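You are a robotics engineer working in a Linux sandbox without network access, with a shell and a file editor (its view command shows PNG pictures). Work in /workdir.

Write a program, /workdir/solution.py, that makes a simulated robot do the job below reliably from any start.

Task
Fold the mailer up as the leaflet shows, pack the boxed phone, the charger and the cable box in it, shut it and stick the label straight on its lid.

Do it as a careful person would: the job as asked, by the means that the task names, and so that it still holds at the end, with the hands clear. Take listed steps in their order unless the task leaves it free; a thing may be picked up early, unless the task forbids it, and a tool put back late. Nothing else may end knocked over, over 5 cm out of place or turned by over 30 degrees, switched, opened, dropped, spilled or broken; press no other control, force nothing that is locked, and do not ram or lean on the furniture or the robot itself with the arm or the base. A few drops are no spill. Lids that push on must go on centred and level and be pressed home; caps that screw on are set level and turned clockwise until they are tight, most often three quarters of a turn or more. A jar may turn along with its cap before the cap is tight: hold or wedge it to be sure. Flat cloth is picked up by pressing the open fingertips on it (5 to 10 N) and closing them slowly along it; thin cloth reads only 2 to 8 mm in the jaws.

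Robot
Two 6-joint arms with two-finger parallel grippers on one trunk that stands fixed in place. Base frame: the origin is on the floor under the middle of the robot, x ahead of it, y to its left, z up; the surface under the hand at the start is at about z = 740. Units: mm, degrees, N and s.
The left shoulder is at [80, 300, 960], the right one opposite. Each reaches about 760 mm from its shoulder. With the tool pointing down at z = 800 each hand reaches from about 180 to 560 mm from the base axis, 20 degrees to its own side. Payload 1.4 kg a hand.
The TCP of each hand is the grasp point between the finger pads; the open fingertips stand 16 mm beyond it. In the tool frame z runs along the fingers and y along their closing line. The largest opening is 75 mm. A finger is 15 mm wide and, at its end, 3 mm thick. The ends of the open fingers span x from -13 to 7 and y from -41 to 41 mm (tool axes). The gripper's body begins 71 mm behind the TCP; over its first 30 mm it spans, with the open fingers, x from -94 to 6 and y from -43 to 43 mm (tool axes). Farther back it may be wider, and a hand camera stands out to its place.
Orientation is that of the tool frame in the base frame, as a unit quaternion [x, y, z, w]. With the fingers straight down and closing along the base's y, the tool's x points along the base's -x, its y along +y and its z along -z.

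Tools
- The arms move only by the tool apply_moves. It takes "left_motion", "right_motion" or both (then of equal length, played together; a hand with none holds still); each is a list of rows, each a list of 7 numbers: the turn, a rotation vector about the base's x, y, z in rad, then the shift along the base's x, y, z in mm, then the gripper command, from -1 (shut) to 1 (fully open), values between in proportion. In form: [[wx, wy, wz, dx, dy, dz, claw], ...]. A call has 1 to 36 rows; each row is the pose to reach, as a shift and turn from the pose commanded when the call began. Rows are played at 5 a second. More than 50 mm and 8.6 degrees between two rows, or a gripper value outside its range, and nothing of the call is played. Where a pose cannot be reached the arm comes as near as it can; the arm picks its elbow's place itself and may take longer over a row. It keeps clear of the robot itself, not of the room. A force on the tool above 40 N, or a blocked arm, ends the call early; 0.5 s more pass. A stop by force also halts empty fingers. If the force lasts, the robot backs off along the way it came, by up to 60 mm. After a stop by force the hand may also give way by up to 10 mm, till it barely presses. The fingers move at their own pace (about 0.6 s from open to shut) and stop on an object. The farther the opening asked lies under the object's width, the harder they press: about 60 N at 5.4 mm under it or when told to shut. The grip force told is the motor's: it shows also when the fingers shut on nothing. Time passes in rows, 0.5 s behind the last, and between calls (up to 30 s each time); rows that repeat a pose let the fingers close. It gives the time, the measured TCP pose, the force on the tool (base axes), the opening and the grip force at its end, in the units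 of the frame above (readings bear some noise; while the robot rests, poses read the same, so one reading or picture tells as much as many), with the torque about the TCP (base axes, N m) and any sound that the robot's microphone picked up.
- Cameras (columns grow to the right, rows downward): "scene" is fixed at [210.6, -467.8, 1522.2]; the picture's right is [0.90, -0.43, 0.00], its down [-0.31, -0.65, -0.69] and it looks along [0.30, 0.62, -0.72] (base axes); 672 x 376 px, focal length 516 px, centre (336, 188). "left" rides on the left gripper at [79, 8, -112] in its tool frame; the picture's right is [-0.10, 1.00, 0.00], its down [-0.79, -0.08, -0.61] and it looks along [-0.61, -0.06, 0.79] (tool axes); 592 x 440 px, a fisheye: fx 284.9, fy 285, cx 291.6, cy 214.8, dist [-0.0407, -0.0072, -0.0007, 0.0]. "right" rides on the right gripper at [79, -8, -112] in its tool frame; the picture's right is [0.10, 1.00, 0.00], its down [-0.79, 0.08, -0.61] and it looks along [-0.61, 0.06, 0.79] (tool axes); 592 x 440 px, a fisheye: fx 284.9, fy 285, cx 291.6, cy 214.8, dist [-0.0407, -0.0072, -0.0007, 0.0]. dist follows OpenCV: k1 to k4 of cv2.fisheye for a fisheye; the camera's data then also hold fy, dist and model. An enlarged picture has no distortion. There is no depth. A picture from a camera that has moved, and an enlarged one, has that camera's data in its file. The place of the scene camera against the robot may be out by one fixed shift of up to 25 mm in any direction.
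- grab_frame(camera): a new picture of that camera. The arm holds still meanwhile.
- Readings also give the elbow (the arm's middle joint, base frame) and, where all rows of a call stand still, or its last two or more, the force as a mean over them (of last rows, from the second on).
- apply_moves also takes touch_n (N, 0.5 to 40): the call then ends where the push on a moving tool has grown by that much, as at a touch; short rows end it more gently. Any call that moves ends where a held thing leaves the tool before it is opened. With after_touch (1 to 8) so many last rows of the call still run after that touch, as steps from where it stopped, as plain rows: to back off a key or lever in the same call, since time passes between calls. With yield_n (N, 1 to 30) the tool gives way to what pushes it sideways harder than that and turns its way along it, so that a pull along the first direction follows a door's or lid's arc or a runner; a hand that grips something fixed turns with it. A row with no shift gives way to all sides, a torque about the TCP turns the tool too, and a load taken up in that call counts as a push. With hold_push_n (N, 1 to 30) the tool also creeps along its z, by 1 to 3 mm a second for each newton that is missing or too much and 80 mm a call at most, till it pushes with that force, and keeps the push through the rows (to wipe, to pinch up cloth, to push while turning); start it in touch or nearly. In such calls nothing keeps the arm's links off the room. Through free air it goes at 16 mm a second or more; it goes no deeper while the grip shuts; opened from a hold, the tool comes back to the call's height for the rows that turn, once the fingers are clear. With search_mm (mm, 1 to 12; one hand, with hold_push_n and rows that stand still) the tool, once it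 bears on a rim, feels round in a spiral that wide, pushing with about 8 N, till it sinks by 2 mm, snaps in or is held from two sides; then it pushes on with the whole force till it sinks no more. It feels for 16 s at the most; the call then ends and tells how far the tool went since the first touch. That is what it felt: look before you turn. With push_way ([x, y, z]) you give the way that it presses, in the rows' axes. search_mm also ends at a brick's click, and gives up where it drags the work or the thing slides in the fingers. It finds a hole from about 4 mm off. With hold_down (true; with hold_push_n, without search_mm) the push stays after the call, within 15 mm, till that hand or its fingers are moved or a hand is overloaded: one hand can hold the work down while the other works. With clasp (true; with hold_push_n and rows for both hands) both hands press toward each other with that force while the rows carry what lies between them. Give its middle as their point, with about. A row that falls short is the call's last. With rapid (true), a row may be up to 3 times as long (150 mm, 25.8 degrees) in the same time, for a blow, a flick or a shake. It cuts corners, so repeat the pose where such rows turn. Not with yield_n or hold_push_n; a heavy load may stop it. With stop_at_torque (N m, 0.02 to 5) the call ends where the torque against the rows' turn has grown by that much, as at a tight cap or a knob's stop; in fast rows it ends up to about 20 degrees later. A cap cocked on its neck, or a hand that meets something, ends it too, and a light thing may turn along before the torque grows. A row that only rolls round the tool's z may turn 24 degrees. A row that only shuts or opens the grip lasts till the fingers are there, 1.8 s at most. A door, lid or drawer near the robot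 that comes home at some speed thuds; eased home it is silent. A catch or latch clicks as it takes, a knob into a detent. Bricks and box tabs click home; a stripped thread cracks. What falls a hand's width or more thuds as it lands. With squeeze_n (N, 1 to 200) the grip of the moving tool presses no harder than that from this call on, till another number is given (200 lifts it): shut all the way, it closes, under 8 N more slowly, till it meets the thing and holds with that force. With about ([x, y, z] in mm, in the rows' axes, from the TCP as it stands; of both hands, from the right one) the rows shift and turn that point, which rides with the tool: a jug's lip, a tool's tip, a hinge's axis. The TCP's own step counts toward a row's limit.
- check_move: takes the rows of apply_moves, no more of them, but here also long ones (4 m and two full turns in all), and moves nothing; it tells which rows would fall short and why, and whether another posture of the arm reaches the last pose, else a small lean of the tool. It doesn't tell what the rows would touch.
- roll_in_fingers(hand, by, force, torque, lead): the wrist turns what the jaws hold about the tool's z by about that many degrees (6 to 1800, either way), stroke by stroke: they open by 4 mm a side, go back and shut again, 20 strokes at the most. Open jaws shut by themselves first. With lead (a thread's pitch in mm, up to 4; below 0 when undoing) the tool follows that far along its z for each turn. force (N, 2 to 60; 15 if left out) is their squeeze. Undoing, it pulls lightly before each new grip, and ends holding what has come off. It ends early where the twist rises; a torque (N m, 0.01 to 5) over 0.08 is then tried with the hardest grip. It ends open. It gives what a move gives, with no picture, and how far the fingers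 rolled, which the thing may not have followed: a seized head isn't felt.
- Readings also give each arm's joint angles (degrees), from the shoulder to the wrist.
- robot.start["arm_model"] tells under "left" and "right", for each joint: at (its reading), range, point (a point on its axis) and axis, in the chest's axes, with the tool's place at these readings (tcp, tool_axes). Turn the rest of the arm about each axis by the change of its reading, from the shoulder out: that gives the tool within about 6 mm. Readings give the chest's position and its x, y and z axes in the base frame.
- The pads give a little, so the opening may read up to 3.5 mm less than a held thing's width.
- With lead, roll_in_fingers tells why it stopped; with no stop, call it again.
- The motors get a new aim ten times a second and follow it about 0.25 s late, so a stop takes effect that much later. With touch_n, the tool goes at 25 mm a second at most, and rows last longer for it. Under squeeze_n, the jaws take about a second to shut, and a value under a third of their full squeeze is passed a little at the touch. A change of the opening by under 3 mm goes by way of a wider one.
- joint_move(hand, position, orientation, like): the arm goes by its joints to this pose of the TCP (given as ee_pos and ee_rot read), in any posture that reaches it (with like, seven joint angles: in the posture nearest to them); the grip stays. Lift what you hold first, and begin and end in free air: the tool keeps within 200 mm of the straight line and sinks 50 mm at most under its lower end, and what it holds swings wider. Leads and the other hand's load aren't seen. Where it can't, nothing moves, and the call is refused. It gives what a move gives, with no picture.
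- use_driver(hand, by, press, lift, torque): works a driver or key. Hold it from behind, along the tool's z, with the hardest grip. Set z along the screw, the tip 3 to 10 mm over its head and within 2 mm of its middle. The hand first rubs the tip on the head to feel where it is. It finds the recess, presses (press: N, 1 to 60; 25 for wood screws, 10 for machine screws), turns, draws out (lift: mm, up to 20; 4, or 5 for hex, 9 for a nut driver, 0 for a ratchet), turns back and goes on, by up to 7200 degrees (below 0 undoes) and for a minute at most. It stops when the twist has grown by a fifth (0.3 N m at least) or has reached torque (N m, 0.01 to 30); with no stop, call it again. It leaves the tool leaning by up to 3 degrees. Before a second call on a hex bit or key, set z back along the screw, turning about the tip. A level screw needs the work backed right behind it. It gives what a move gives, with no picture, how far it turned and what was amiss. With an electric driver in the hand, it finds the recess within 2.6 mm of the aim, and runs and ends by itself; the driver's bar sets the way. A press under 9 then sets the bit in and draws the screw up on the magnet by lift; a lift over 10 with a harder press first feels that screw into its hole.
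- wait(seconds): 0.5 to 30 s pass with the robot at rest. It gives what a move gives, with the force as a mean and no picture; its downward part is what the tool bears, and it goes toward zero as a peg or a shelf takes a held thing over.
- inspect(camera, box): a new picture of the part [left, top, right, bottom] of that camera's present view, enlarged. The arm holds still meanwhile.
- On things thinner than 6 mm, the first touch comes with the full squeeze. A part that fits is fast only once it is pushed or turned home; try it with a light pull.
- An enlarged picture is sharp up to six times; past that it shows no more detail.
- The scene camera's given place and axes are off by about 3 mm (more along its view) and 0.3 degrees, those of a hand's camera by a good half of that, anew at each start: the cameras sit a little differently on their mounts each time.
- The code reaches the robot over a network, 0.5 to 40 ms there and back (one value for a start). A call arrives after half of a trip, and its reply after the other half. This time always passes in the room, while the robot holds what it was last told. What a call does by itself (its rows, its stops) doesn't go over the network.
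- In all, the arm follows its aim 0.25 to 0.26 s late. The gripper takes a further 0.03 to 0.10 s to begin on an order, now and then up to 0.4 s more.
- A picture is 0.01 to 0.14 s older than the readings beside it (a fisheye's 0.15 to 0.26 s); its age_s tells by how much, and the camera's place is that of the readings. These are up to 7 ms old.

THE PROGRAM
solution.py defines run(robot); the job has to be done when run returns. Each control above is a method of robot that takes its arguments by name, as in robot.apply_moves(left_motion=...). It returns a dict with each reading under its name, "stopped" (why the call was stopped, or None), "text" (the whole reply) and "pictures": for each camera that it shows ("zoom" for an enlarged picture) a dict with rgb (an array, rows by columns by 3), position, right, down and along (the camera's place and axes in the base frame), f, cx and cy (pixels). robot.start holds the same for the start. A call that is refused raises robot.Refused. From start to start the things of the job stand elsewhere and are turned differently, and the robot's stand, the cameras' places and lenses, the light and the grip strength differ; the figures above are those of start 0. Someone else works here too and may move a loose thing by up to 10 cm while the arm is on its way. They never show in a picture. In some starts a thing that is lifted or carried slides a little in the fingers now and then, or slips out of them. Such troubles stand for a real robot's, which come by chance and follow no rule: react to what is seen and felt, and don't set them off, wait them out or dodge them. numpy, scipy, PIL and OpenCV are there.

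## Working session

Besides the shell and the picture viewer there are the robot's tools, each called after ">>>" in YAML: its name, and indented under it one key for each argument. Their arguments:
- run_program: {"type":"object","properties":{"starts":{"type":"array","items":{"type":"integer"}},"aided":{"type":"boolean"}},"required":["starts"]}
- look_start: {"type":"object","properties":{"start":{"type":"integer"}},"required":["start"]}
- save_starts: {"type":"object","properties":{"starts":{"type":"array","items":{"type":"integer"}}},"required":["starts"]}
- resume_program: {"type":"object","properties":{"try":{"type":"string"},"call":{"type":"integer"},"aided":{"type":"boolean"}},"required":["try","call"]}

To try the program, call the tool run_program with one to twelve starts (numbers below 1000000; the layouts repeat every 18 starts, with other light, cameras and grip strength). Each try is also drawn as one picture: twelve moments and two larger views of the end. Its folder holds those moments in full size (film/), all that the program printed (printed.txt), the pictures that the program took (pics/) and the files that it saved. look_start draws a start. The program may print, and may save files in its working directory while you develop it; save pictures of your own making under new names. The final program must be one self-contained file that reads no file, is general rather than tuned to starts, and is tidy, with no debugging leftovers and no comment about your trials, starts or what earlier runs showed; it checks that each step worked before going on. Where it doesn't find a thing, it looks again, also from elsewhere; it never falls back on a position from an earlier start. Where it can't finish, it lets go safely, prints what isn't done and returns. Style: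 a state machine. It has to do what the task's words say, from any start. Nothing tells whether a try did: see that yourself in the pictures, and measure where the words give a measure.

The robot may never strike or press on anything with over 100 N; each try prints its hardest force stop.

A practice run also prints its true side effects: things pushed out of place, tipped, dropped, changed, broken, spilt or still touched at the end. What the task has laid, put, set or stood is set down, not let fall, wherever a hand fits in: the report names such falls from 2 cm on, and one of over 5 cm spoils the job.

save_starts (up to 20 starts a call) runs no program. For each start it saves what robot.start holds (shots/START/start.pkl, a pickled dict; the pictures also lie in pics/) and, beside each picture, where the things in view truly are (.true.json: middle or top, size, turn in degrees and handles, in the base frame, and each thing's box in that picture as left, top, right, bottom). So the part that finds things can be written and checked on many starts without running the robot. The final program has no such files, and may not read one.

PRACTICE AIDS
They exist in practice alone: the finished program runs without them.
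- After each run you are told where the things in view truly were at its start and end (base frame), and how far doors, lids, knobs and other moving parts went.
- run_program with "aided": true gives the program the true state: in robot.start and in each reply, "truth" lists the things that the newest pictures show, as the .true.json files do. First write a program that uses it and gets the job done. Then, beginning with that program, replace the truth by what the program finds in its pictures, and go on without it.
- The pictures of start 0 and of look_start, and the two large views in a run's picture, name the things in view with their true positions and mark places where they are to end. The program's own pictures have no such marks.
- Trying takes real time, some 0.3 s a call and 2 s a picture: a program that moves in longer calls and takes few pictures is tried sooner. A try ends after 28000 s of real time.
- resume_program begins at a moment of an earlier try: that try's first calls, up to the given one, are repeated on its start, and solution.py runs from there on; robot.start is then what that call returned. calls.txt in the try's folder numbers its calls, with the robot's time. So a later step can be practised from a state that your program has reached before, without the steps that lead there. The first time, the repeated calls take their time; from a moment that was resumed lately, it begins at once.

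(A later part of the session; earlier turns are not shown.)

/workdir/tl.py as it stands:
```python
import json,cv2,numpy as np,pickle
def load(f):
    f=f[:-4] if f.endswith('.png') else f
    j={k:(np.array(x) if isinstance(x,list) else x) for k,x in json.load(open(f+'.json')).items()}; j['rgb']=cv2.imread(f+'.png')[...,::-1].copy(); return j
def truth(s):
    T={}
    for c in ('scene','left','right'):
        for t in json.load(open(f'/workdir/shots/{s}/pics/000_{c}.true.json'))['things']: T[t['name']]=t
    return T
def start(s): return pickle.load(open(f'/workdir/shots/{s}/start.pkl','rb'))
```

```bash
cd /workdir && cat src/g_fold.py
```

```text
# ---------------------------------------------------------------- handgrips

END_HAND = {"L": "left", "R": "right"}              # the hand that works at each end of the mailer


def leaning(first, a, second, b):
    """Direction from fingertips to wrist, a and b degrees off the upright toward two level directions."""
    return unit(UP + first * np.tan(np.radians(a)) + second * np.tan(np.radians(b)))


def on_toe(p, R, y=0.0):
    """Tool pose that puts the lower corner of a finger's end at p; y is that finger's place on the closing line."""
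    return tip_at(p + UP * 1.7 * abs(R[2, 1]) * (y == 0), R, vec(1 - 5.5 * np.clip(R[2, 0] / 0.15, -1, 1), y, 16))


def sunk(stop, press):
    """The stop a little under the surface that it lies on, so that the joints' friction is taken up downward."""
    return Stop(pose(stop.T[:3, 3] - 3 * UP, stop.T[:3, :3]), stop.grip, press, torque=stop.torque)


def crease_rest(fold):
    """The angle that a crease springs back to once it has been held at a fold for some seconds."""
    return max(0.63 * (fold - 11), 0)


def crease_fold(rest):
    return rest / 0.63 + 11


def crease_moment(name, rest, angle):
    """What it takes, in N mm, to bend a crease from its rest: it is soft up to its former fold, and yields from there.
    Folded far over, a wall bears on the side panels with its ears."""
    poly, panel = PANELS[name]["poly"], PANELS[name]
    at_crease = poly[np.abs((poly - panel["hinge"][:2]) @ panel["out"][:2]) < 0.5]
    strength = 1.15 if name.startswith(("top", "inner")) else 1.9
    moment = strength * np.ptp(at_crease @ panel["axis"][:2]) * np.clip((angle - rest) / max(crease_fold(rest) - rest, 17), 0, 1)
    return moment + (name in ("front", "back")) * np.clip(30 * (angle - 132), 0, 500)


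class Way:
    """A rated way for one hand. build() gives its stops for the mailer's newest known place."""

    def __init__(self, hand, build, stops, posture, cost):
        self.hand, self.build, self.stops, self.posture, self.cost = hand, build, stops, posture, cost
        self.told = self.held = self.then = None

    def part(self, first, last):
        """The same way with only some of its stops to be kept clear."""
        pick = slice(first, last)
        return Way(self.hand, self.build, self.stops[pick], Posture(self.posture.arm, self.posture.q[pick], self.posture.opening[pick, 0]), self.cost)


class Hands:
    """Plans ways for the hands, and lets one of them hold the mailer down while the other works."""

    HOLD_FORCE = 18.0

    def __init__(self, rig):
        self.rig, self.world = rig, rig.world
        self.holding = self.holding_press = None

    def tip(self, hand):
        return apply(self.world.tool(hand), TIP)

    def best_way(self, build, bounds, hands=HANDS, beside=None, count=60):
        """The best way, of either hand and either roll, that build(flip, *x) -> (cost, stops) gives within bounds.
        beside(way) tells what it costs to take it together with a way of the other hand."""
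        found, clouds = [], {}
        for hand, flip in itertools.product(hands, (1, -1)):
            def cost(x, hand=hand, flip=flip):
                own, stops = build(flip, *x)
                rated, posture = self.rig.rate(hand, stops, clouds)
                way = Way(hand, lambda: build(flip, *x)[1], stops, posture, own + rated)
                return way.cost + (beside(way) if beside else 0), way
            known = self.rig.known[build.__qualname__, hand, flip]
            found.append(search(cost, bounds, self.rig.rng, count, min([item[0] for item in found], default=np.inf), known[-8:]))
            if found[-1][0] < PROHIBITIVE:
                known.append(found[-1][2])
        return min(found, key=lambda item: item[0])[1]

    def crowding(self, work, hold):
        """Cost of a way of work taken while the other hand stays at the end of its way."""
        if max(work.cost, hold.cost) >= PROHIBITIVE:
            return 2 * PROHIBITIVE
        work.told = work.told or self.rig.commanded(work.hand, work.stops)
        hold.held = hold.held or (Posture(self.rig.arms[hold.hand], hold.posture.q[-1], 0), self.rig.commanded(hold.hand, hold.stops[-1:]))
        cost = shortfall(work.posture.from_arm(hold.held[0]), 4, 20) + shortfall(work.told.from_arm(hold.held[1]), 12, 35)
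        if hold.stops[-1].touch[0] != "base":
            return cost
        M = inverse(self.world.mailer)
        at, force = apply(M, [apply(stop.T, TIP) for stop in work.stops]), np.array([M[:3, :3] @ stop.press for stop in work.stops])
        foot, down = apply(M, apply(hold.stops[-1].T, TIP)), self.HOLD_FORCE - force[:, 2]
        moment = cross(at - foot, force)
        pressure = foot[:2] + moment[:, [1, 0]] * (1, -1) / down[:, None]
        return cost + shortfall((125, 57) - np.abs(pressure), -8, 15) + shortfall(32 - np.abs(moment[:, 2]) / down, -8, 20)

    def hold_way(self, work):
        """The best way to press shut fingers on the base while the other hand takes a way of work."""
        shapes = list({tuple(stop.shape.items()): stop.shape for stop in work.stops}.values())
        under = ("base",) + tuple(name for name in ("outerL", "outerR") if self.world.angles[name] < 6 and name not in shapes[-1])
        span = [(108 if name in under else 80) * s for name, s in (("outerL", -1), ("outerR", 1))]

        def build(flip, u, v, a, b, roll):
            M = self.world.mailer
            T = on_toe(apply(M, (u, v, HALF_CARD)), axes(-leaning(M[:3, 0], a, M[:3, 1], b), flip * polar(roll)))
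            down = [Stop(T, press=-self.HOLD_FORCE * UP, shape=shape, touch=under) for shape in shapes]
            return (a * a + b * b) / 2500 + 3 * (82 < abs(u) < 97), [shifted(shifted(down[0], 8 * UP), 70)] + down
        return self.best_way(build, [span, (-45, 45), (-48, 48), (-40, 40), (-90, 90)], [OTHER[work.hand]],
                             lambda way: self.crowding(work, way), 120)

    def two_handed(self, build, bounds, hands=HANDS, held=(0, None), holder=None):
        """The best pair of a way of work and a way to hold the mailer during the held ones of its stops, with their cost.
        holder(work) finds the latter; it presses on the base unless another is given."""
        pairs = []
        for work in sorted((self.best_way(build, bounds, [hand]) for hand in hands), key=lambda way: way.cost):
            for _ in range(3):
                if work.cost >= min([PROHIBITIVE] + [pair[0] - 2 for pair in pairs]):
                    break
                hold = (holder or self.hold_way)(work.part(*held))
                pairs.append((work.cost + hold.cost + self.crowding(work.part(*held), hold), work, hold))
                if pairs[-1][0] > work.cost + 5:
                    work = self.best_way(build, bounds, [work.hand], lambda way: self.crowding(way.part(*held), hold))
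                    pairs.append((work.cost + hold.cost + self.crowding(work.part(*held), hold), work, hold))
                if pairs[-1][0] < 12:
                    return min(pairs, key=lambda pair: pair[0])
        return min(pairs, key=lambda pair: pair[0], default=(PROHIBITIVE, None, None))

    def land(self, hand, stop, settle=False):
        """Set the fingertips down gently at a stop, then take up its press."""
        self.rig.go(hand, [shifted(stop, 5.5 * UP)], 45)
        if settle:
            self.rig.settle(hand, 1.2, 3)
        self.rig.go(hand, [shifted(stop, -3 * UP), sunk(stop, stop.press)], 10)

    def hold(self, way):
        above, down = way.build()[:2]
        self.rig.go(way.hand, [shifted(down, 16 * UP)], 100)
        self.land(way.hand, down)
        self.grasped(way.hand)

    def grasped(self, hand):
        """From now on this hand holds the mailer, with the press that it has."""
        self.holding, self.holding_press = hand, self.rig.here(hand).press
        self.rig.busy.add(hand)

    def pinch(self, way):
        """Take hold of the mailer by a wall."""
        above, round_it, shut = way.build()[:3]
        self.rig.go(way.hand, [round_it], 80)
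        self.rig.follow({way.hand: [shifted(shut, 0)]}, 5)
        if not 1 < self.rig.arms[way.hand].opening < 6:
            raise Trouble("the fingers have missed the mailer")
        self.rig.go(way.hand, [shut], 20)
        self.grasped(way.hand)
        for name, angle in shut.shape.items():
            self.world.expect(name, angle, 2)

    def release(self):
        if self.holding:
            down = self.rig.here(self.holding)
            off = shifted(down, 0, 30) if self.rig.arms[self.holding].opening > 1 else shifted(down, 8 * UP)
            self.rig.go(self.holding, [shifted(down, 0), off], 90, 0)
            self.rig.withdraw(self.holding, 70)
        self.rig.busy.discard(self.holding)
        self.holding = None

    def braced(self, hand, stops, speed):
        """Take the working hand through its stops; the holding hand pushes back against its sideways press."""
        rows = {hand: self.rig.densify(hand, stops, speed)}
        if self.holding:
            down = self.rig.here(self.holding)
            rows[self.holding] = [Stop(down.T, 0, self.holding_press - (0.75, 0.75, 0) * row.press) for row in rows[hand]]
        self.rig.follow(rows)

    def drive(self, hand, stops, speed=50.0):
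        """Take the working hand through its stops. The press grows and falls with the fingertip's lag, and the hand goes
        on only when that is small. Returns the last stop that it reached."""
        share, k = 0.6, 0
        for _ in range(len(stops) + 9):
            stop, way = stops[k], unit(stops[k].press)
            self.braced(hand, [Stop(stop.T, stop.grip, share * stop.press)], speed)
            lag, planned = (apply(stop.T, TIP) - self.tip(hand)) @ way, max(np.linalg.norm(stop.press), 1.5)
            if k == len(stops) - 1 and lag < 3:
                return stop
            if lag > 25:
                break
            share = np.clip(share + 0.7 * lag * (self.rig.force_for(hand, way) @ way) / planned, 0.3, min(3, 22 / planned))
            k = min(k + (lag < 5), len(stops) - 1)
        return stops[max(k - 1, 0)]

    def steer(self, hand, stops, most, speed=45.0):
        """Take a hand through its stops against forces that are not well known: what it misses each by is turned into
        more press, up to most newtons. Returns how far it stays from the last."""
        extra = np.zeros(3)
        for stop in stops:
            for _ in range(4):
                self.rig.go(hand, [Stop(stop.T, stop.grip, stop.press + extra, torque=stop.torque)], speed)
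                miss = apply(stop.T, TIP) - self.tip(hand)
                extra += 0.7 * self.rig.force_for(hand, miss)
                extra *= most / max(np.linalg.norm(extra), most)
                if np.linalg.norm(miss) < 4:
                    break
        return np.linalg.norm(miss)

    def pause(self, seconds):
        self.rig.take(self.rig.robot.wait(seconds=seconds))


class Folder(Hands):
    """The handgrips that fold the mailer's panels."""

    def prise_way(self, name, places, length, slack, tilt):
        """A way to raise a panel that lies on the table with one open gripper: one fingertip stands behind the crease,
        the other squeezes against a cut edge, length from it, and the hand tilts. places are ranges along the crease."""
        world, panel = self.world, PANELS[name]

        def build(flip, side, f, lean):
            frames, rest = world.frames(), max(world.angles[name], 0)
            F, (low, high) = frames[panel["parent"]], places[min(int(side), len(places) - 1)]
            out, axis = F[:3, :3] @ panel["out"], F[:3, :3] @ panel["axis"]
            reach = length * polar(rest)[0] + HALF_CARD * polar(rest)[1]
            behind = min(10.0, 75 - slack - reach)
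            span = behind + reach
            foot = apply(F, panel["hinge"] + np.abs(panel["axis"]) * (low + (high - low) * f) - behind * panel["out"]) + HALF_CARD * UP
            touch = tuple(NAMES[k] for k in panel["carries"]) + (panel["parent"], "base", "outerL", "outerR")

            def stop(angle, width, grip, down, moment):
                R = turn(axis * (angle - 2.5)) @ axes(-leaning(axis, lean, out, 0), flip * out)
                T = on_toe(foot, R, -flip * (width / 2 + 1))
                torque = cross(foot - apply(T, TIP), -down * UP) + axis * moment
                return Stop(T, grip, -down * UP, {name: rest + angle * span / reach}, touch, torque)
            landing = stop(0, span + slack, span + slack, 18, -250)
            tilted = [stop(a, span, span, 24, 1.2 * crease_moment(name, rest, rest + 1.15 * a)) for a in np.linspace(0, tilt, 5)]
            return (lean / 14) ** 2, [shifted(landing, 22 * UP), landing] + tilted
        return self.best_way(build, [(0, len(places)), (0, 1), (-25, 25)], count=30)

    def prise(self, way, name, seconds):
        """The fingers close only so far that the standing one cannot slide over the crease.
        Where they meet no edge, they land again a little farther in."""
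        rig, hand = self.rig, way.hand
        stops = way.build()
        least, squeeze = stops[-1].grip - 14, 15 if name == "front" else 12
        inward = unit((stops[-1].T[:3, 3] - stops[2].T[:3, 3]) * (1, 1, 0))
        for step in (0, 5, 10):
            landing, *tilted = [Stop(shifted(stop, step * inward).T, stop.grip, stop.press, torque=stop.torque) for stop in stops[1:]]
            tilted = [Stop(stop.T, least, stop.press, torque=stop.torque) for stop in tilted]
            self.land(hand, landing, settle=True)
            rig.follow({hand: [Stop(rig.here(hand).T, least, landing.press, torque=landing.torque)]}, 6, squeeze_n=squeeze)
            if rig.arms[hand].squeeze > 3:
                break
            rig.go(hand, [shifted(landing, 6 * UP, least)], 40)
        rig.go(hand, tilted, 22)
        self.pause(seconds)
        rig.go(hand, tilted[-2:1:-1], 40)
        rig.follow({hand: [shifted(tilted[2], 0, landing.grip)]}, 3, squeeze_n=200)
        rig.go(hand, [shifted(tilted[2], 25, landing.grip)], 70)

    def push_plan(self, name, on, edge, last, overlap, flex=None, drag=0.0, preload=0.0):
        """What folds the crease name to the angle last with shut fingers, which reach behind an edge of the panel on.
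        flex gives the angles by which the creases between the two give way meanwhile. With drag, the fingers
        draw the panel down by so many millimetres beyond a right angle; preload presses them on an edge that they lift by friction."""
        world, ends = self.world, (vec(*edge[0], 0), vec(*edge[1], 0))
        across = cross(UP, unit(ends[1] - ends[0]))
        across *= np.sign((PANELS[on]["poly"].mean(0) - edge[0]) @ across[:2])

        def build(flip, f, a, b, roll):
            rest = world.angles[name]
            angles = np.linspace(rest, last, int((last - rest) / 14) + 2)
            moments = np.array([crease_moment(name, rest, angle) for angle in angles])
            shapes = [{name: angle, **{k: world.angles[k] + give * moment / moments[-1] for k, give in (flex or {}).items()}}
                      for angle, moment in zip(angles, moments)]
            F = np.array([world.frames(**shape)[on] for shape in shapes])
            at, inward, normal = F[:, :3, :3] @ (ends[0] + (ends[1] - ends[0]) * f) + F[:, :3, 3], F[:, :3, :3] @ across, F[:, :3, 2]
            ahead = unit((inward[0] + normal[0]) * (1, 1, 0))
            R = axes(-leaning(-ahead, a, cross(UP, ahead), b), flip * yaw_turn(roll) @ ahead)
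            facing, deep = normal @ R[:, 2], inward @ R[:, 2]
            along = units(R[:, 2] - np.maximum(facing, 0)[:, None] * (normal - inward))
            contact = units(normal * np.where(facing < 0, deep, 1)[:, None] - inward * np.minimum(facing, 0)[:, None])
            riding = np.clip((0.95 - (contact * normal).sum(1)) / 0.3, 0, 1)
            room = np.clip((at[:, 2] - world.table - 5) / np.maximum(-along[:, 2], 0.01), 1.0, overlap)
            p = at + along * (room + (room[0] - room) * riding)[:, None]
            p, shift = self.bearing(F, on, p, R, -contact)
            way = units(contact + normal * 0.8 + inward * 0.4 * (1 - riding)[:, None])
            centre, axis = hinge_line(world.frames(), name)
            force = way * (moments / np.maximum(cross(p - centre, way) @ axis, 20))[:, None]
            sinking = drag * np.clip((angles - 80) / (last - 80), 0, 1)[:, None] * UP
            p, force = p - sinking, force - sinking / 6 + preload * riding[:, None] * contact
            lowest = world.table + 2 + np.abs(R[2, :2]) @ (6, 2)
            stops = [Stop(tip_at(np.maximum(tip, (-np.inf, -np.inf, lowest)), R), 0, press, shape, (on,)) for tip, press, shape in zip(p, force, shapes)]
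            ready = shifted(stops[0], -10 * unit(contact[0] * (1, 1, 0)))
            cost = ((shift / 10) ** 2).mean()
            cost += shortfall((along * inward).sum(1), 0.3, 0.7) + shortfall((contact * normal).sum(1), 0.2, 0.6)
            return cost + shortfall(p[:, 2] - world.table, 2, 4) + 10 * bool(drag) * shortfall(p[-1, 2] - world.table, 8, 13), [shifted(ready, 35), ready] + stops
        return build, [(0, 1), (-55, 62), (-55, 55), (-90, 90)]

    @staticmethod
    def bearing(F, name, p, R, away):
        """Fingertip places, moved from p along away, at which the gripper just touches a panel; how far they moved."""
        P = (CARD_POINTS[name] @ F[:, :3, :3].transpose(0, 2, 1) + (F[:, :3, 3] - p)[:, None]) @ R + TIP
        step, shift = (away @ R)[:, None], np.full(len(p), 50.0)
        for _ in range(5):
            shift = np.maximum(shift - gripper_distance(P - step * shift[:, None, None], 0).min(1) + HALF_CARD, 3)
        return p + away * shift[:, None], shift

    def push(self, way, name, seconds):
        rig, hand = self.rig, way.hand
        above, ready, *stops = way.build()
        rig.go(hand, [ready, shifted(stops[0], 0)], 60)
        reached = self.drive(hand, stops[not stops[0].press.any():])
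        self.pause(seconds)
        rest = max(crease_rest(reached.shape[name]), self.world.angles[name])
        back = [stop for stop in stops[::-1] if rest - 30 < stop.shape[name] <= reached.shape[name]]
        self.braced(hand, [shifted(stop, 0) for stop in back] + [shifted(back[-1], 45)], 90)
        self.world.expect(name, rest, 8)

    def ear_way(self, name, hold, end=None):
        """A way to fold an ear in, or to set the back wall upright by its edge at an end, while the other hand holds."""
        end = end or name[-1]
        s = SIGN[end]
        if name == "back":
            plans = [(((93 * s, 90), (93 * s, 108)), 93, 14)]
        elif name.startswith("back"):
            plans = [(((146.3 * s, 72), (146.3 * s, 90)), 146, 16, None, 8)]
        else:
            plans = [(((146.3 * s, -72), (146.3 * s, -95)), 146, 16), (((128 * s, -108), (138 * s, -108)), 146, 22)]
        ways = [self.best_way(*self.push_plan(name, name, *plan), [END_HAND[end]], lambda way: self.crowding(way, hold), 120) for plan in plans]
        for way in ways:
            way.cost += self.crowding(way, hold)
        return min(ways, key=lambda way: way.cost)

    def on_lid(self, flip, u, lean, **shape):
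        """The tool's pose when it reaches over the tuck flap, as deep as its lean allows, and pinches the lid."""
        F = self.world.frames(**shape)["lid"]
        v = 287 - polar(abs(lean)) @ (87, -6, 0)
        return F @ tip_at(vec(u, v, 0), axes((np.tan(np.radians(lean)), -1, 0), flip * UP))

    def crimp_plan(self, last):
        """What folds the half raised back wall to the angle last: the hand draws the lid upright, pinches it from above
        and pushes it down, so that the wall folds under it and the lid is left leaning back, out of the way."""
        world = self.world

        def build(flip, u, reaching, lean):
            rest, back = world.angles["back"], world.mailer[:3, 1]

            def stop(wall, lid, slant=None, grip=0):
                shape = {"back": wall, "lid": lid}
                T, frames = self.on_lid(flip, u, lean, **shape), world.frames(**shape)
                if slant is None:
                    return Stop(T, grip, shape=shape, touch=("lid", "flap"))
                (crease, axis), foot, way = hinge_line(frames, "lid"), hinge_line(frames, "back")[0], slant * back - UP
                bent = np.clip(18 * lid, -320, 320)
                moment = crease_moment("back", rest, wall) - bent
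                force, arm = (0.95 if wall == last else 0.7) * way * moment / (cross(crease - foot, way) @ axis), crease - apply(T, TIP)
                return Stop(T, grip, force, shape, ("lid", "flap"), axis * bent + cross(arm - axis * (arm @ axis), force))

            def fork(behind, below, **shape):
                edge = apply(world.frames(**shape)["flap"], (u, 280, 0))
                return Stop(tip_at(edge - back * behind + R[:, 2] * below, R), 75, shape=shape, touch=("lid", "flap"))
            R = self.on_lid(flip, u, reaching, back=90, lid=0)[:3, :3]
            upright = max(rest, 85)
            stops = [stop(*step) for step in ((98, 0, -1), (112, -8, -0.3), (128, -20, -0.1), (138, -30, 0), (last, -38, 0.1))]
            left = {"back": crease_rest(last), "lid": -crease_rest(36), "flap": 9, "back earL": -12, "back earR": -12}
            taking = [fork(20, -18), fork(20, 35), stop(upright, 90 - upright, grip=46)]
            leaving = [stop(left["back"] + 5, -12), fork(-8, 35, **left), fork(-8, -18, **left)]
            return (u / 50) ** 2 + (reaching / 30) ** 2 + (lean / 12) ** 2, taking + stops + leaving
        return build, [(-55, 55), (-35, 35), (-25, 25)]

    def crimp(self, way, seconds):
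        rig, hand = self.rig, way.hand
        above, fork, taken, *stops, upright, loose, clear = way.build()
        rig.go(hand, [fork], 90)
        self.steer(hand, [taken], 6, 70)
        self.steer(hand, [shifted(taken, 0, 16)], 6)
        rig.follow({hand: [Stop(taken.T, 0, rig.here(hand).press)]}, 4)
        if self.tip(hand)[2] > apply(self.world.frames(**taken.shape)["flap"], PANELS["flap"]["hinge"])[2] - 8:
            raise Trouble("the fingers do not reach the lid")
        self.braced(hand, stops[:2], 45)
        self.release()
        rig.make_room(hand, stops)
        rig.go(hand, stops[2:], 40)
        self.pause(seconds)
        rig.go(hand, [Stop(stop.T, 0, stop.press / 3, torque=stop.torque / 3) for stop in stops[-2:0:-1]] + [upright], 60)
        rig.go(hand, [shifted(upright, 0, 24), loose, clear], 110)
        for name, angle in clear.shape.items():
            self.world.expect(name, angle, 8)

    # Rolling a side over: the leading fingertip's u and height, the opening, the share of the hand's outward lean,
    # the press outward and down, and the three creases.
    ROLL = [(228, 32, 0, 1, 0, 0, (14, 0, 0)), (195, 30, 0, 1, 0, 0, (26, 0, 0)), (172, 66, 0, 1, -0.6, -0.5, (42, 0, 0)),
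            (147, 88, 0, 0.95, -0.6, -0.3, (60, 0, 0)), (122, 98, 0, 0.8, -0.6, 0, (77, 0, 0)), (98, 101, 0, 0.65, -0.8, 0, (90, 0, 0)),
            (80, 98, 10, 0.5, -0.9, 0.8, (90, 25, 0)), (64, 87, 40, 0.35, -0.4, 1.5, (90, 52, 0)), (56, 70, 62, 0.15, 0.3, 2, (90, 80, 0)),
            (55, 54, 60, 0, 0.6, 2.5, (90, 90, 10)), (58, 42, 52, 0, 0.4, 2.5, (90, 90, 30)), (62, 29, 46, 0, 0.4, 2.5, (90, 90, 48)),
            (66, 16, 40, 0, 0.4, 2, (90, 90, 62)), (78, 17, 22, 0, 0, 0, (90, 90, 76)), (88, 21, 10, 0, 0, 0, (90, 90, 90))]
    # The same for a side that stands half open.
    ROLL_ON = [(78, 80, 75, 0.95, 0, 0, (52, 60, 50)), (58, 72, 66, 0.75, -0.6, 0.5, (68, 60, 50)), (48, 60, 62, 0.4, -0.4, 2, (85, 70, 45))]

    def roll_plan(self, end):
        """What rolls a side over the ears: one finger pushes it up from below and takes the inner wall round and down,
        while the other comes down outside the outer wall, till the two pinch the double wall."""
        s, names = SIGN[end], ("outer" + end, "top" + end, "inner" + end)
        touch = names + ("front ear" + end, "back ear" + end)
        outer, top, inner = (self.world.angles[name] for name in names)
        steps = self.ROLL if outer < 25 else self.ROLL[9:] if outer + top + inner > 215 else self.ROLL_ON + self.ROLL[9:]

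        def build(flip, v, forward, outward):
            M = self.world.mailer
            out, stops = s * M[:3, 0], []
            for u, height, grip, lean, across, down, angles in steps:
                R = axes(-leaning(-M[:3, 1], forward * (0.3 + 0.7 * lean), out, outward * lean), flip * out)
                T = tip_at(apply(M, (s * u, v, height)), R, vec(1, -flip * grip / 2, 16))
                stops.append(Stop(T, grip, across * out - down * UP, dict(zip(names, angles)), touch))
            done = shifted(stops[-1], 0, 36)
            cost = ((v + 5) / 25) ** 2 + ((forward - 10) / 20) ** 2 + ((outward - 46) / 6) ** 2
            return cost, [shifted(stops[0], 60)] + stops + [done, shifted(done, 70)]
        return build, [(-30, 10), (-10, 30), (36, 54)]

    def tilted(self, stop, end, angle):
        """A stop of the hand that pinches the mailer, when it has tipped the end up by an angle."""
        M = self.world.mailer
        D = twist([*(-SIGN[end] * angle * M[:3, 1]), 0, 0, 0], apply(M, (-SIGN[end] * 97, 0, -HALF_CARD)))
        return Stop(D @ stop.T, 0, -2 * UP, stop.shape, NAMES)

    def pinch_plan(self, end):
        """What holds the mailer by its front wall, well away from one end, and can tip that end up."""
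        s = SIGN[end]

        def build(flip, u, lean):
            shape = {"front": 87}
            F, tip = self.world.frames()["front"], vec(-s * u, -88, 0)
            L = tip_at(tip, axes((s * np.tan(np.radians(lean)), 1, 0), flip * UP))
            round_it = Stop(F @ L, 30, touch=("front",))
            shut = Stop(self.world.frames(**shape)["front"] @ L, 0, -10 * UP, shape, ("front",))
            return ((lean - 20) / 25) ** 2 + ((u - 40) / 25) ** 2, [shifted(round_it, 60), round_it, shut, self.tilted(shut, end, 14), shut]
        return build, [(20, 70), (0, 45)]

    def roll(self, way, end):
        rig, hand, holder = self.rig, way.hand, self.holding
        above, *stops, loose, clear = way.build()
        held, rig.heard = rig.here(holder), ""
        if self.world.angles["outer" + end] < 25:
            rig.go(holder, [self.tilted(held, end, angle) for angle in (0, 14)], 60)
            rig.go(hand, stops[:2], 80)
            rig.go(holder, [self.tilted(held, end, 0), held], 50)
            stops = stops[2:]
        for stop in stops[:-1]:
            self.braced(hand, [stop], 50)
        locked = self.lock(hand, stops[-1])
        rig.follow({hand: [loose]}, 3, squeeze_n=200)
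        rig.go(hand, [clear], 90)
        for name, angle in zip(loose.shape, (90, 80, 100)):
            self.world.expect(name, angle, 1)
        return locked

    def lock(self, hand, stop):
        """Pinch a rolled side and drag its inner wall down till the tabs click. The pinch has to be so light
        that the outer finger slides. Returns whether they did."""
        rig = self.rig
        rig.follow({hand: [shifted(stop, 0, 0)]}, 4)
        width = rig.arms[hand].opening
        for grip in width - vec(1.3, 0.7, 2.0, 1.3):
            rig.follow({hand: [shifted(stop, 0, opening) for opening in (width + 4, width + 4, grip)]}, 3)
            rig.go(hand, [Stop(stop.T, grip, -28 * UP)], 20, 3)
            rig.go(hand, [shifted(stop, 0, grip)], 20)
            if "click" in rig.heard:
                return True
        return False
```

```bash
cd /workdir && cat t_job.py fake.py && cat dbg.py
```

```text
"""kinematic run of the whole state machine on layouts: python t_job.py 0,1,2 [last state]"""
from fake import *
import sys,traceback
ROOMS=pickle.load(open('rooms.pkl','rb'))
def sim_job(n):
    job=fake_job(n); rig=job.rig; w=job.world; e=job.eyes; flat=card_cloud(w.frames())
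    e.table_edges=(flat[:,0].min()+8,max(rig.boxes[g][0][1,3] for g in GOODS)+50)
    if n in ROOMS: _,boxes,rig.clutter,e.table_edges=ROOMS[n]; rig.boxes['leaflet']=boxes['leaflet']
    else: rig.boxes['leaflet']=pose(vec(flat[:,0].max()+35,0,740),turn([0,-50,0]))@pose((190,0,-30)),vec(190,210,30)
    job.done.add('survey'); e.track=lambda *a,**k:None; rig.view=rig.close_up=lambda *a,**k:None; rig.settle=lambda *a,**k:0; rig.take=lambda r:None
    rig.robot.r.wait=lambda **k:{'text':'','stopped':None}; e.find_good=e.find_label=lambda *a,**k:True
    def send(rows,options):
        rig.rows=getattr(rig,'rows',0)+len(rows)+2.5
        for h,(c,g,way) in rows[-1].items():
            a=rig.arms[h]; a.command,a.grip,a.way,a.opening,a.squeeze=c,g,way,max(g,3*(h in rig.busy or g==0 and a.opening>2)),10
            a.q=(a.solve(rig.goal[h].T)-w.offset(h)+LASH*way) if rig.goal[h] else c-SAG-FRICTION*way; a.reading=a.forward(a.q)
        rig.heard='click'
    rig.send=send
    for h in sorted(HANDS,key=lambda h:SIDE[h]*w.tool(h)[1,3]): rig.park(h)
    return job
def one(n):
    sys.stdout=open('/dev/null','w')
    job=sim_job(n); w=job.world; out=[f'{n}:{w.place.astype(int)}']; real=job.step; slide=job.mover.slide; T0=time.process_time()
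    def sl(route):
        slide(route); m=job.mover; P=card_cloud(w.frames()); P=P[P[:,2]<770]
        out.append(f'>{np.array([wrap(w.place[0]),*w.place[1:]]).astype(int)}'+''.join(f'!{g[:3]}' for g in GOODS if g not in job.done and any(box_distance(apply(inverse(job.rig.boxes[g][0]),card_cloud(w.frames(place=tuple(p)))),0,job.rig.boxes[g][1]).min()<1 for p in route[:14])))
    job.mover.slide=sl
    def step(*s):
        t=time.process_time(); job.now=s; getattr(job,s[0])(*s[1:]); s[0]=='look' or out.append(''.join(s)+f'({time.process_time()-t:.0f})')
        if len(sys.argv)>2 and s[0]==sys.argv[2]: raise KeyboardInterrupt
    job.step=step
    try: job.run()
    except KeyboardInterrupt: pass
    except Exception as x: out.append(f'FAIL {job.now} '+(str(x) if isinstance(x,Trouble) else traceback.format_exc()[-600:]))
    return ' '.join(' '.join(out).split()).replace('[ ','[')+f' cpu{time.process_time()-T0:.0f}'
if __name__=='__main__':
    from multiprocessing import Pool
    for o in Pool(2).imap(one,eval(sys.argv[1])): print(o,flush=True)
from dbg import *
import tl
class Fake:
    class Refused(Exception): pass
    def __init__(s,n): s.start=tl.start(n)
def fake_job(n,M=None):
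    job=Job(Spy(Fake(n))); rig=job.rig; T=tl.truth(n); m=T['mailer']; rig.world.x[30:33]=[m['yaw'],*m['centre'][:2]]
    truth_boxes(rig,T)
    if M is not None: rig.world.x[30:33]=M
    def send(rows,options):
        rig.rows=getattr(rig,'rows',0)+len(rows)+2.5
        for h,(c,g,way) in rows[-1].items():
            a=rig.arms[h]; a.command,a.grip,a.way,a.opening=c,g,way,g; a.q=c-SAG-FRICTION*way; a.reading=a.forward(a.q)
    rig.send=send
    return job
def desc(w,way):
    M=inverse(w.mailer); out=[]
    for T in way.posture.T[[1,-1]]:
        L=M@T; b=-L[:3,2]; out.append(f'tip{apply(L,TIP)} az{heading(b):.0f} tilt{np.degrees(np.arccos(b[2])):.0f} x{L[:3,0]}')
    return f'{way.hand} {way.cost:.1f} '+' -> '.join(out)
from core import *
import core, pickle, json, os, glob, time
np.set_printoptions(precision=1,suppress=True,linewidth=170)
TN={'front wall':'front','back wall':'back','lid':'lid','tuck flap':'flap'}
for n,e in (('right','R'),('left','L')):
    TN.update({f'{n} front ear':'front ear'+e,f'{n} back ear':'back ear'+e,f'{n} lid wing':'wing'+e,f'{n} outer wall':'outer'+e,f'{n} wall top':'top'+e,f'{n} inner wall':'inner'+e})
def draw(pic,frames,scale=1):
    im=cv2.resize(pic['rgb'][...,::-1],None,fx=scale,fy=scale,interpolation=cv2.INTER_CUBIC)
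    _,Q,X,kind=visible_edges(frames,pic['position'])
    for p,k in zip(project(Q,pic),kind):
        if np.abs(p).max()<2000: cv2.circle(im,(int((p[0]+.5)*scale*4-2),int((p[1]+.5)*scale*4-2)),3,[(0,0,255),(0,255,0),(255,0,0)][k],-1,cv2.LINE_AA,2)
    return im
class Spy:
    """wraps robot: keeps the newest truth, counts calls"""
    def __init__(s,robot,n=0,start=None):
        s.r=robot; s.start=start or robot.start; s.Refused=robot.Refused; s.truth={}; s.fresh={}; s.n=n; s.note(robot.start); s.last=robot.start
    def say(s,*a): pass
    def note(s,r):
        t=r.get('truth')
        if t is None: return
        if isinstance(t,dict): t=t['things']
        s.fresh={x['name']:x for x in t}; s.truth.update(s.fresh)
    def __getattr__(s,k):
        f=getattr(s.r,k)
        def g(**kw):
            r=f(**kw); s.n+=1; s.note(r)
            if 'clock' in r: s.last=r
            if r.get('stopped'): print('STOPPED',s.n,r['stopped'])
            ex=[l for l in r['text'].splitlines() if not l.startswith(('left_','right_','left joints','right joints','chest','clock','taken','stops so far','stopped in')) and 'times; it has' not in l]
            if ex and k in('apply_moves','wait'): s.say('TEXT',s.n,ex)
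            return r
        return g
    def angles(s,fresh=True): return {TN[n[7:]]:round(t['now']) for n,t in (s.fresh if fresh else s.truth).items() if n[7:] in TN}
    def mailer(s):
        m=s.truth['mailer']; return [int(x) for x in (*m['centre'],m['yaw'],m['tilt'])]
def tip(rig,h): return apply(inverse(rig.world.mailer),apply(rig.world.tool(h),TIP))
def lean(az,tilt,roll=0): return yaw_turn(az)@turn([0,-tilt,0])@yaw_turn(roll)@DOWN
def short(A): return ' '.join(f"{k.replace('front ear','fe').replace('back ear','be')}={v:.0f}" for k,v in A.items() if abs(v)>1.5)
SKIP=('fit','view','track','slide','step','let_go','shapes','send','line','log','robot','rig','world','arms','eyes','folder','packer','closer','labeller','mover')
def parts(job): return {'job':job,'rig':job.rig,'world':job.rig.world,**job.rig.arms,**{k:v for k,v in vars(job).items() if k in('eyes','folder','packer','closer','labeller','mover')}}
def checkpoint(job,tag=''):
    r=job.rig.robot; os.makedirs('/workdir/ck',exist_ok=True)
    rep=job.rig.robot.wait(seconds=0.5); job.rig.take(rep)
    def ok(v):
        try: pickle.dumps(v); return True
        except Exception: return False
    st={n:{k:v for k,v in vars(o).items() if k not in SKIP and ok(v)} for n,o in parts(job).items()}
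    key=np.array([rep['clock'],*rep['left_ee_pos'],*rep['right_ee_pos']])
    start={k:v for k,v in r.start.items() if k!='pictures'}; start['pictures']={c:{**p,'rgb':p['rgb'] if c=='scene' else None} for c,p in r.start['pictures'].items()}
    pickle.dump((st,r.n,r.truth,start),open('/workdir/ck/'+'_'.join(f'{x:.2f}' for x in key)+'.pkl','wb')); print(f' CK{tag}{r.n} t{rep["clock"]:.0f} c{time.process_time():.0f}')
def restore(robot,path=None):
    s=robot.start
    if path is None:
        if s['clock']<0.01: return Job(Spy(robot)),False
        key=np.array([s['clock'],*s['left_ee_pos'],*s['right_ee_pos']])
        fs=glob.glob('/workdir/ck/*.pkl'); d=[np.abs(np.array([float(x) for x in os.path.basename(f)[:-4].split('_')])-key).sum() for f in fs]
        path=fs[int(np.argmin(d))]
        if min(d)>2: print('restore mismatch',min(d))
    st,n,truth,start=pickle.load(open(path,'rb'))
    spy=Spy(robot,n,start); spy.truth={**truth,**spy.truth}; job=Job(spy)
    for name,o in parts(job).items(): vars(o).update(st.get(name,{}))
    for e in SIGN:
        if job.world.angles['outer'+e]>80 and truth.get('mailer '+{'L':'left','R':'right'}[e]+' outer wall',{}).get('now',0)>85: job.done.add(e)
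    return job,True
def truth_boxes(rig,T=None):
    T=T or rig.robot.truth
    for n,k in (('boxed phone','phone'),('charger','charger'),('cable box','cable box')):
        t=T[n]; rig.boxes[k]=pose(t['centre'],yaw_turn(t['yaw'])),vec(*t['size'])/2
    t=T['label']; L=pose([*t['centre'][:2],740+40],yaw_turn(t['yaw']))
    rig.boxes['feeder']=L@pose((0,41,-2.5)),vec(60,59,37.5); rig.boxes['label']=L@pose((0,0,35)),vec(30,42,1)
    far=card_cloud(panel_frames(rig.world.mailer,{}))[:,0].max()
    rig.boxes['leaflet']=pose(vec(far+25,0,740),turn([0,-50,0]))@pose((200,0,-10)),vec(200,300,10)
def calibrate(job):
    rig=job.rig; robot=rig.robot; w=rig.world
    m=robot.truth['mailer']; w.x[30:33]=[m['yaw'],*m['centre'][:2]]
    vs=[rig.view(c,robot.start['pictures'][c]) for c in ('left','right','scene')]
    for v in vs: w.aim(v,8 if v.camera!='scene' else 2)
    v=vs[2]; w.x[27:30]=cross(np.radians(v.rest[:3]),w.mailer[:3,3]-v.raw['position']); v.rest[:]=0
    f,s=w.fit(vs,(12,8,5,3,2,2))
    c=apply(w.mailer,(0,30,0))*[1,1,0]+[10,0,0]
    for tilt,roll,p in ((25,50,(0,120,860)),(20,-40,(-40,110,850)),(30,0,(20,90,840))):
        rig.move(200,**{h:[Stop(pose(c+vec(*p)*[1,SIDE[h],1],lean(-35*SIDE[h],tilt,roll*SIDE[h])),0)] for h in HANDS})
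        vs=[rig.view(c) for c in HANDS]
        for v in vs: w.aim(v,3)
        f,s=w.fit(vs)
    print('cal',f.sum(),s.sum(),w.x[30:34],robot.mailer())
    truth_boxes(rig)
NV=[0]
def report(job,tag,views=None,sync=False):
    """take pictures, print truth against the estimate; sync: adopt the truth"""
    rig=job.rig; r=rig.robot; w=rig.world; A={}; vs=[]
    for c in views or ('scene',):
        vs.append(rig.close_up(apply(w.mailer,(0,30,50)),150) if c=='scene' else rig.view(c)); A.update(r.angles())
    print(f'{tag} #{r.n} true: {short(A)} {r.mailer()} L{tip(rig,"left")} R{tip(rig,"right")}')
    for v in vs: v.maps=v.colour=None
    NV[0]+=1; pickle.dump((w.x.copy(),w.P.copy(),vs,r.angles(False),A,r.mailer(),r.start['arm_model']),open(f'look_{r.n:03d}.pkl','wb'))
    if sync:
        for k,v in A.items(): w.expect(k,v,1)
        m=r.mailer()
        if abs(m[0]-w.x[31])>5 or abs(m[1]-w.x[32])>5 or abs(wrap(m[3]-w.x[30]))>2: print('  mailer moved',w.x[30:33])
    return A
Stop.torque=np.zeros(3)
def logged(job):
    """one line per move into log.txt"""
    rig=job.rig; r=rig.robot; w=rig.world; out=open('log.txt','w',buffering=1)
    def line(hands):
        M=inverse(w.mailer); fr=sys._getframe(2); names=[]
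        while fr and fr.f_code.co_name!='run':
            if fr.f_code.co_name not in('send','play','follow','go','move','take'): names.append(fr.f_code.co_name)
            fr=fr.f_back
        s=f'{r.n} t{r.last.get("clock",0):.0f} {"<".join(names[:2])}'
        for h in HANDS:
            a=rig.arms[h]; g=rig.goal[h]
            if h in hands or (g is not None and g.load.any()):
                t=tip(rig,h); e=t-apply(M,apply(g.T,TIP)) if g is not None else vec(0,0,0)
                s+=f' {h[0].upper()}{t} e{e} felt{(M[:3,:3]@rig.felt(h)).round().astype(int)} F{np.linalg.norm(a.force):.0f}'
                if a.opening>0.3: s+=f' o{a.opening:.1f}/{r.last.get(h+"_gripper_force",0):.0f}'
        out.write(' '.join((s+f' | {short(r.angles())} m{r.mailer()[:2]}{r.mailer()[3:]}').split()).replace('[ ','[')+'\n')
    real=rig.send
    def send(rows,options):
        try: real(rows,options)
        finally: line(rows[0])
    rig.send=send; rig.log=lambda *a:out.write(' '.join(map(str,a))+'\n'); rig.line=lambda:line(()); r.say=rig.log
import sys
_restore=restore
def restore(robot,path=None):
    job,resumed=_restore(robot,path); logged(job); return job,resumed
def snap(w,v,tag):
    if v is not None: cv2.imwrite(f'fit_{tag}.png',draw(w.pic(v),w.frames(),2))
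def desc(w,way):
    M=inverse(w.mailer); out=[]
    for T in way.posture.T[[1,-1]]:
        L=M@T; b=-L[:3,2]; out.append(f'tip{apply(L,TIP).round()} az{heading(b):.0f} tilt{np.degrees(np.arccos(b[2])):.0f} x{L[:3,0]}')
    return ' '.join((f'{way.hand} {way.cost:.1f} '+' -> '.join(out)).split())
def refit(job,hand,loose=(2,6)):
    w=job.world; v=job.rig.view(hand); m=job.rig.robot.mailer()
    if 'mailer' in job.rig.robot.fresh and not getattr(job,'dry',0) and np.hypot(m[0]-w.x[31],m[1]-w.x[32])>12: print('  SYNC mailer',m,w.x[30:33]); w.x[30:33]=m[3],m[0],m[1]
    w.loosen(*loose); w.fit([v]); snap(w,v,job.rig.robot.n)
    if v is not None: job.rig.log('fit',w.x[30:34],short(w.angles),'| true',short(job.rig.robot.angles()))
def do_push(job,name,plans,sec,keep=False,hands=HANDS):
    f=job.folder; rig=job.rig; w=job.world
    c,work,hold=min((f.two_handed(*f.push_plan(name,*p),hands) for p in plans),key=lambda r:r[0])
    if c>=100:
        for p in plans:
            for h in hands: why(job,f.best_way(*f.push_plan(name,*p),[h]))
        raise Trouble('no way')
    print(name,round(c,1),desc(w,work),'\n  hold',desc(w,hold).split('->')[1])
    f.hold(hold); rig.travel(work.hand,work.stops); refit(job,work.hand,(1,3)); f.push(work,name,sec)
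    if not keep: f.release()
    return work
def why(job,way):
    rig=job.rig; w=job.world; P=way.posture; a=rig.arms[way.hand]; q=P.q-w.offset(way.hand)
    print('   ',desc(w,way)); print('    margin',a.margin(q).round(),'worst q',q[np.argmin(a.margin(q))].round(),'table',P.from_table(w.table).min().round(),{n:int(P.from_box(*b).min()) for n,b in rig.boxes.items() if P.from_box(*b).min()<25})
    out=[]
    for k,s in enumerate(way.stops):
        g={n:P.from_cloud(apply(w.frames(**s.shape)[n],CARD_POINTS[n]),slice(k,k+1))[0] for n in NAMES if n not in s.touch}; n=min(g,key=g.get); out.append(f'{n}:{g[n]:.0f}')
    print('    card',*out)

def do_roll(job,e):
    f=job.folder; rig=job.rig; w=job.world; h={'L':'left','R':'right'}[e]
    work=f.best_way(*f.roll_plan(e),[h]); hold=f.best_way(*f.pinch_plan(e),[OTHER[h]],lambda way:f.crowding(work,way),30)
    print('roll',e,desc(w,work),'\n  hold',desc(w,hold).split('->')[0],f.crowding(work,hold))
    if work.cost+hold.cost>100: why(job,work); why(job,hold); raise Trouble('no way')
    rig.travel(hold.hand,hold.stops); refit(job,hold.hand,(1,3)); f.pinch(hold)
    rig.travel(h,work.stops); refit(job,h,(1,3)); f.roll(work,e); f.release()

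def do_side(job,e,steps='fbnr',to=None):
    f=job.folder; rig=job.rig; w=job.world; h={'L':'left','R':'right'}[e]; s=SIGN[e]
    if to:
        keep=w.x[30:33].copy(); w.x[30:33]=to; roll=f.best_way(*f.roll_plan(e),[h]); hold=f.best_way(*f.pinch_plan(e),[OTHER[h]],lambda way:f.crowding(roll,way),30); print(f.crowding(roll,hold)); w.x[30:33]=keep
        rig.travel(hold.hand,hold.build()); refit(job,hold.hand,(1,3)); f.pinch(hold); f.slide(*to)
    if f.holding: hold=Way(f.holding,None,[rig.here(f.holding)],rig.posture(f.holding,[rig.here(f.holding)]*2),0); roll=f.best_way(*f.roll_plan(e),[h],lambda way:f.crowding(way,hold))
    else: roll=f.best_way(*f.roll_plan(e),[h]); hold=f.best_way(*f.pinch_plan(e),[OTHER[h]],lambda way:f.crowding(roll,way),30)
    print('roll',e,desc(w,roll),'\n  hold',desc(w,hold).split('->')[0],f.crowding(roll,hold))
    if roll.cost+hold.cost>100: why(job,roll); why(job,hold); raise Trouble('no way')
    if not f.holding: rig.travel(hold.hand,hold.stops); refit(job,hold.hand,(1,3)); f.pinch(hold)
    def push(name,plans,sec):
        way=min((f.best_way(*f.push_plan(name,*p),[h],lambda way:f.crowding(way,hold),150) for p in plans),key=lambda way:way.cost)
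        print(name,desc(w,way),f.crowding(way,hold))
        if way.cost>100: why(job,way); raise Trouble('no way')
        rig.travel(h,way.stops); refit(job,h,(1,3)); f.push(way,name,sec); report(job,name,(h,),sync=True)
    n='back ear'+e
    if 'b' in steps: push(n,[(n,((146.3*s,72),(146.3*s,90)),146,16,None,None,8)],6)
    n='front ear'+e
    if 'f' in steps: push(n,[(n,((146.3*s,-72),(146.3*s,-95)),146,16),(n,((128*s,-108),(138*s,-108)),146,22)],6)
    if 'n' in steps: push('back',[('back',((93*s,90),(93*s,108)),93,14)],1)
    if 'f' in steps: checkpoint(job,'ears')
    if 'r' in steps:
        rig.travel(h,roll.stops); refit(job,h,(1,3)); f.roll(roll,e); f.release()
def do_wings(job):
    c=job.closer; rig=job.rig; w=job.world
    for e,h,bend in (('L','left',None),('R','right',106)):
        n='wing'+e; work=c.best_way(*c.wing_plan(e),[h],None,100); hold=c.best_way(*c.clamp_plan(bend),[OTHER[h]],lambda way:c.crowding(work,way.part(0,3)),40)
        print(n,desc(w,work),'\n  hold',desc(w,hold),c.crowding(work,hold.part(0,3)))
        if work.cost+hold.cost>100: why(job,work); why(job,hold); raise Trouble('no way')
        rig.travel(hold.hand,hold.stops[:3]); refit(job,hold.hand,(1,3)); c.pinch(hold)
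        rig.travel(h,work.build()); refit(job,h,(1,3)); c.push(work,n,6); report(job,n,(h,),sync=True)
        if bend: c.bend(hold,2)
        else: c.release()
    report(job,'flap',sync=True)
def do_tuck(job,hands=HANDS):
    c=job.closer; rig=job.rig; w=job.world
    cost,work,hold=c.two_handed(*c.tuck_plan(),hands,(4,None),c.backstop_way)
    print('tuck',cost,desc(w,work),[round(s.grip) for s in work.stops],'\n  hold',desc(w,hold))
    if cost>100: why(job,work); why(job,hold); raise Trouble('no way')
    rig.travel(work.hand,work.stops); refit(job,work.hand,(1,3)); c.draw_lid(work); c.back_up(hold); report(job,'drawn',(work.hand,)); c.tuck(work); c.release(); report(job,'tucked',(work.hand,'scene'),sync=True)

def pack_view(v):
    d={k:x for k,x in vars(v).items() if k not in('maps','colour')}; d['raw']={**v.raw,'rgb':cv2.imencode('.png',v.raw['rgb'])[1]}; d['rest']=v.rest.copy(); return d
def unpack_view(d):
    v=View(d['camera'],{**d['raw'],'rgb':cv2.imdecode(d['raw']['rgb'],1)},d['hands'],d['balls'],d['q'],d['way']); v.rest=d['rest'].copy(); return v
def off_text(job):
    r=job.rig.robot; w=job.world; T=r.angles(False); m=r.mailer()
    bad=' '.join(f"{k.replace('front ear','fe').replace('back ear','be')}:{w.angles[k]:.0f}!{v}" for k,v in T.items() if abs(v-w.angles[k])>5)
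    return f'd[{wrap(w.x[30]-m[3]):.0f} {w.x[31]-m[0]:.0f} {w.x[32]-m[1]:.0f}] {bad}'
def watched(job,troubles=3,until=None,again=2):
    """checkpoints, truth against estimate, recordings of every track"""
    rig=job.rig; r=rig.robot; w=job.world; e=job.eyes; left=[troubles]; last=[None]
    fit=w.fit
    def fitted(views,*a,**k): last[0]=fit(views,*a,**k); return last[0]
    w.fit=fitted; track=e.track; view=rig.view; seen={}
    def viewed(*a,**k): v=view(*a,**k); seen.update(r.angles()); return v
    rig.view=viewed
    def tracked(views,moved=(1,3),**ranges):
        rec=dict(x=w.x.copy(),P=w.P.copy(),views=[pack_view(v) for v in views],moved=moved,ranges=ranges,true=r.angles(False),m=r.mailer(),marks=w.tip_marks,model=r.start['arm_model'],fresh=dict(seen)); ok='FAILED'
        try: track(views,moved,**ranges); ok=''
        finally:
            pickle.dump(rec,open(f'tr_{r.n:04d}.pkl','wb')); seen.clear()
            rig.log(f'  track {r.n} {ok} {last[0][0].sum()}/{last[0][1].sum()}',off_text(job))
            if ok: print(f'  track {r.n} {ok} {last[0][0].sum()}/{last[0][1].sum()}',off_text(job))
    e.track=tracked; step=job.step; let_go=job.let_go; slide=job.mover.slide
    def slid(route):
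        a=r.mailer(); job.slides=getattr(job,'slides',0)+1
        if job.slides>12: raise KeyboardInterrupt
        try: slide(route)
        finally: print(f'  slide {a[3]},{a[0]},{a[1]} for {route[:14][-1].round().astype(int)} -> {r.mailer()[3]},{r.mailer()[0]},{r.mailer()[1]} #{r.n}',off_text(job))
    job.mover.slide=slid
    def let(): left[0]-=1; let_go()
    job.let_go=let
    def stepped(*s):
        rig.log('=====',*s); n=r.n; step(*s)
        if s[0]=='look' or job.unsure is None:
            m=r.mailer(); print(f'{" ".join(getattr(job,"worked",s) if s[0]=="look" else s)}: {short(r.angles(False))} m{m[3]},{m[0]},{m[1]}',off_text(job),end=''); checkpoint(job)
            if until and until(job): raise KeyboardInterrupt
        if s[0]!='look': job.worked=s
        if left[0]<=0 or job.unsure is None and job.state() and job.tries[job.state()]>=again: raise KeyboardInterrupt
    job.step=stepped
def drive(robot,troubles=3,until=None,before=None,again=2):
    job,resumed=restore(robot); watched(job,troubles,until,again)
    if resumed: job.tries.clear()
    if before: before(job)
    try: job.run()
    except KeyboardInterrupt: pass
```

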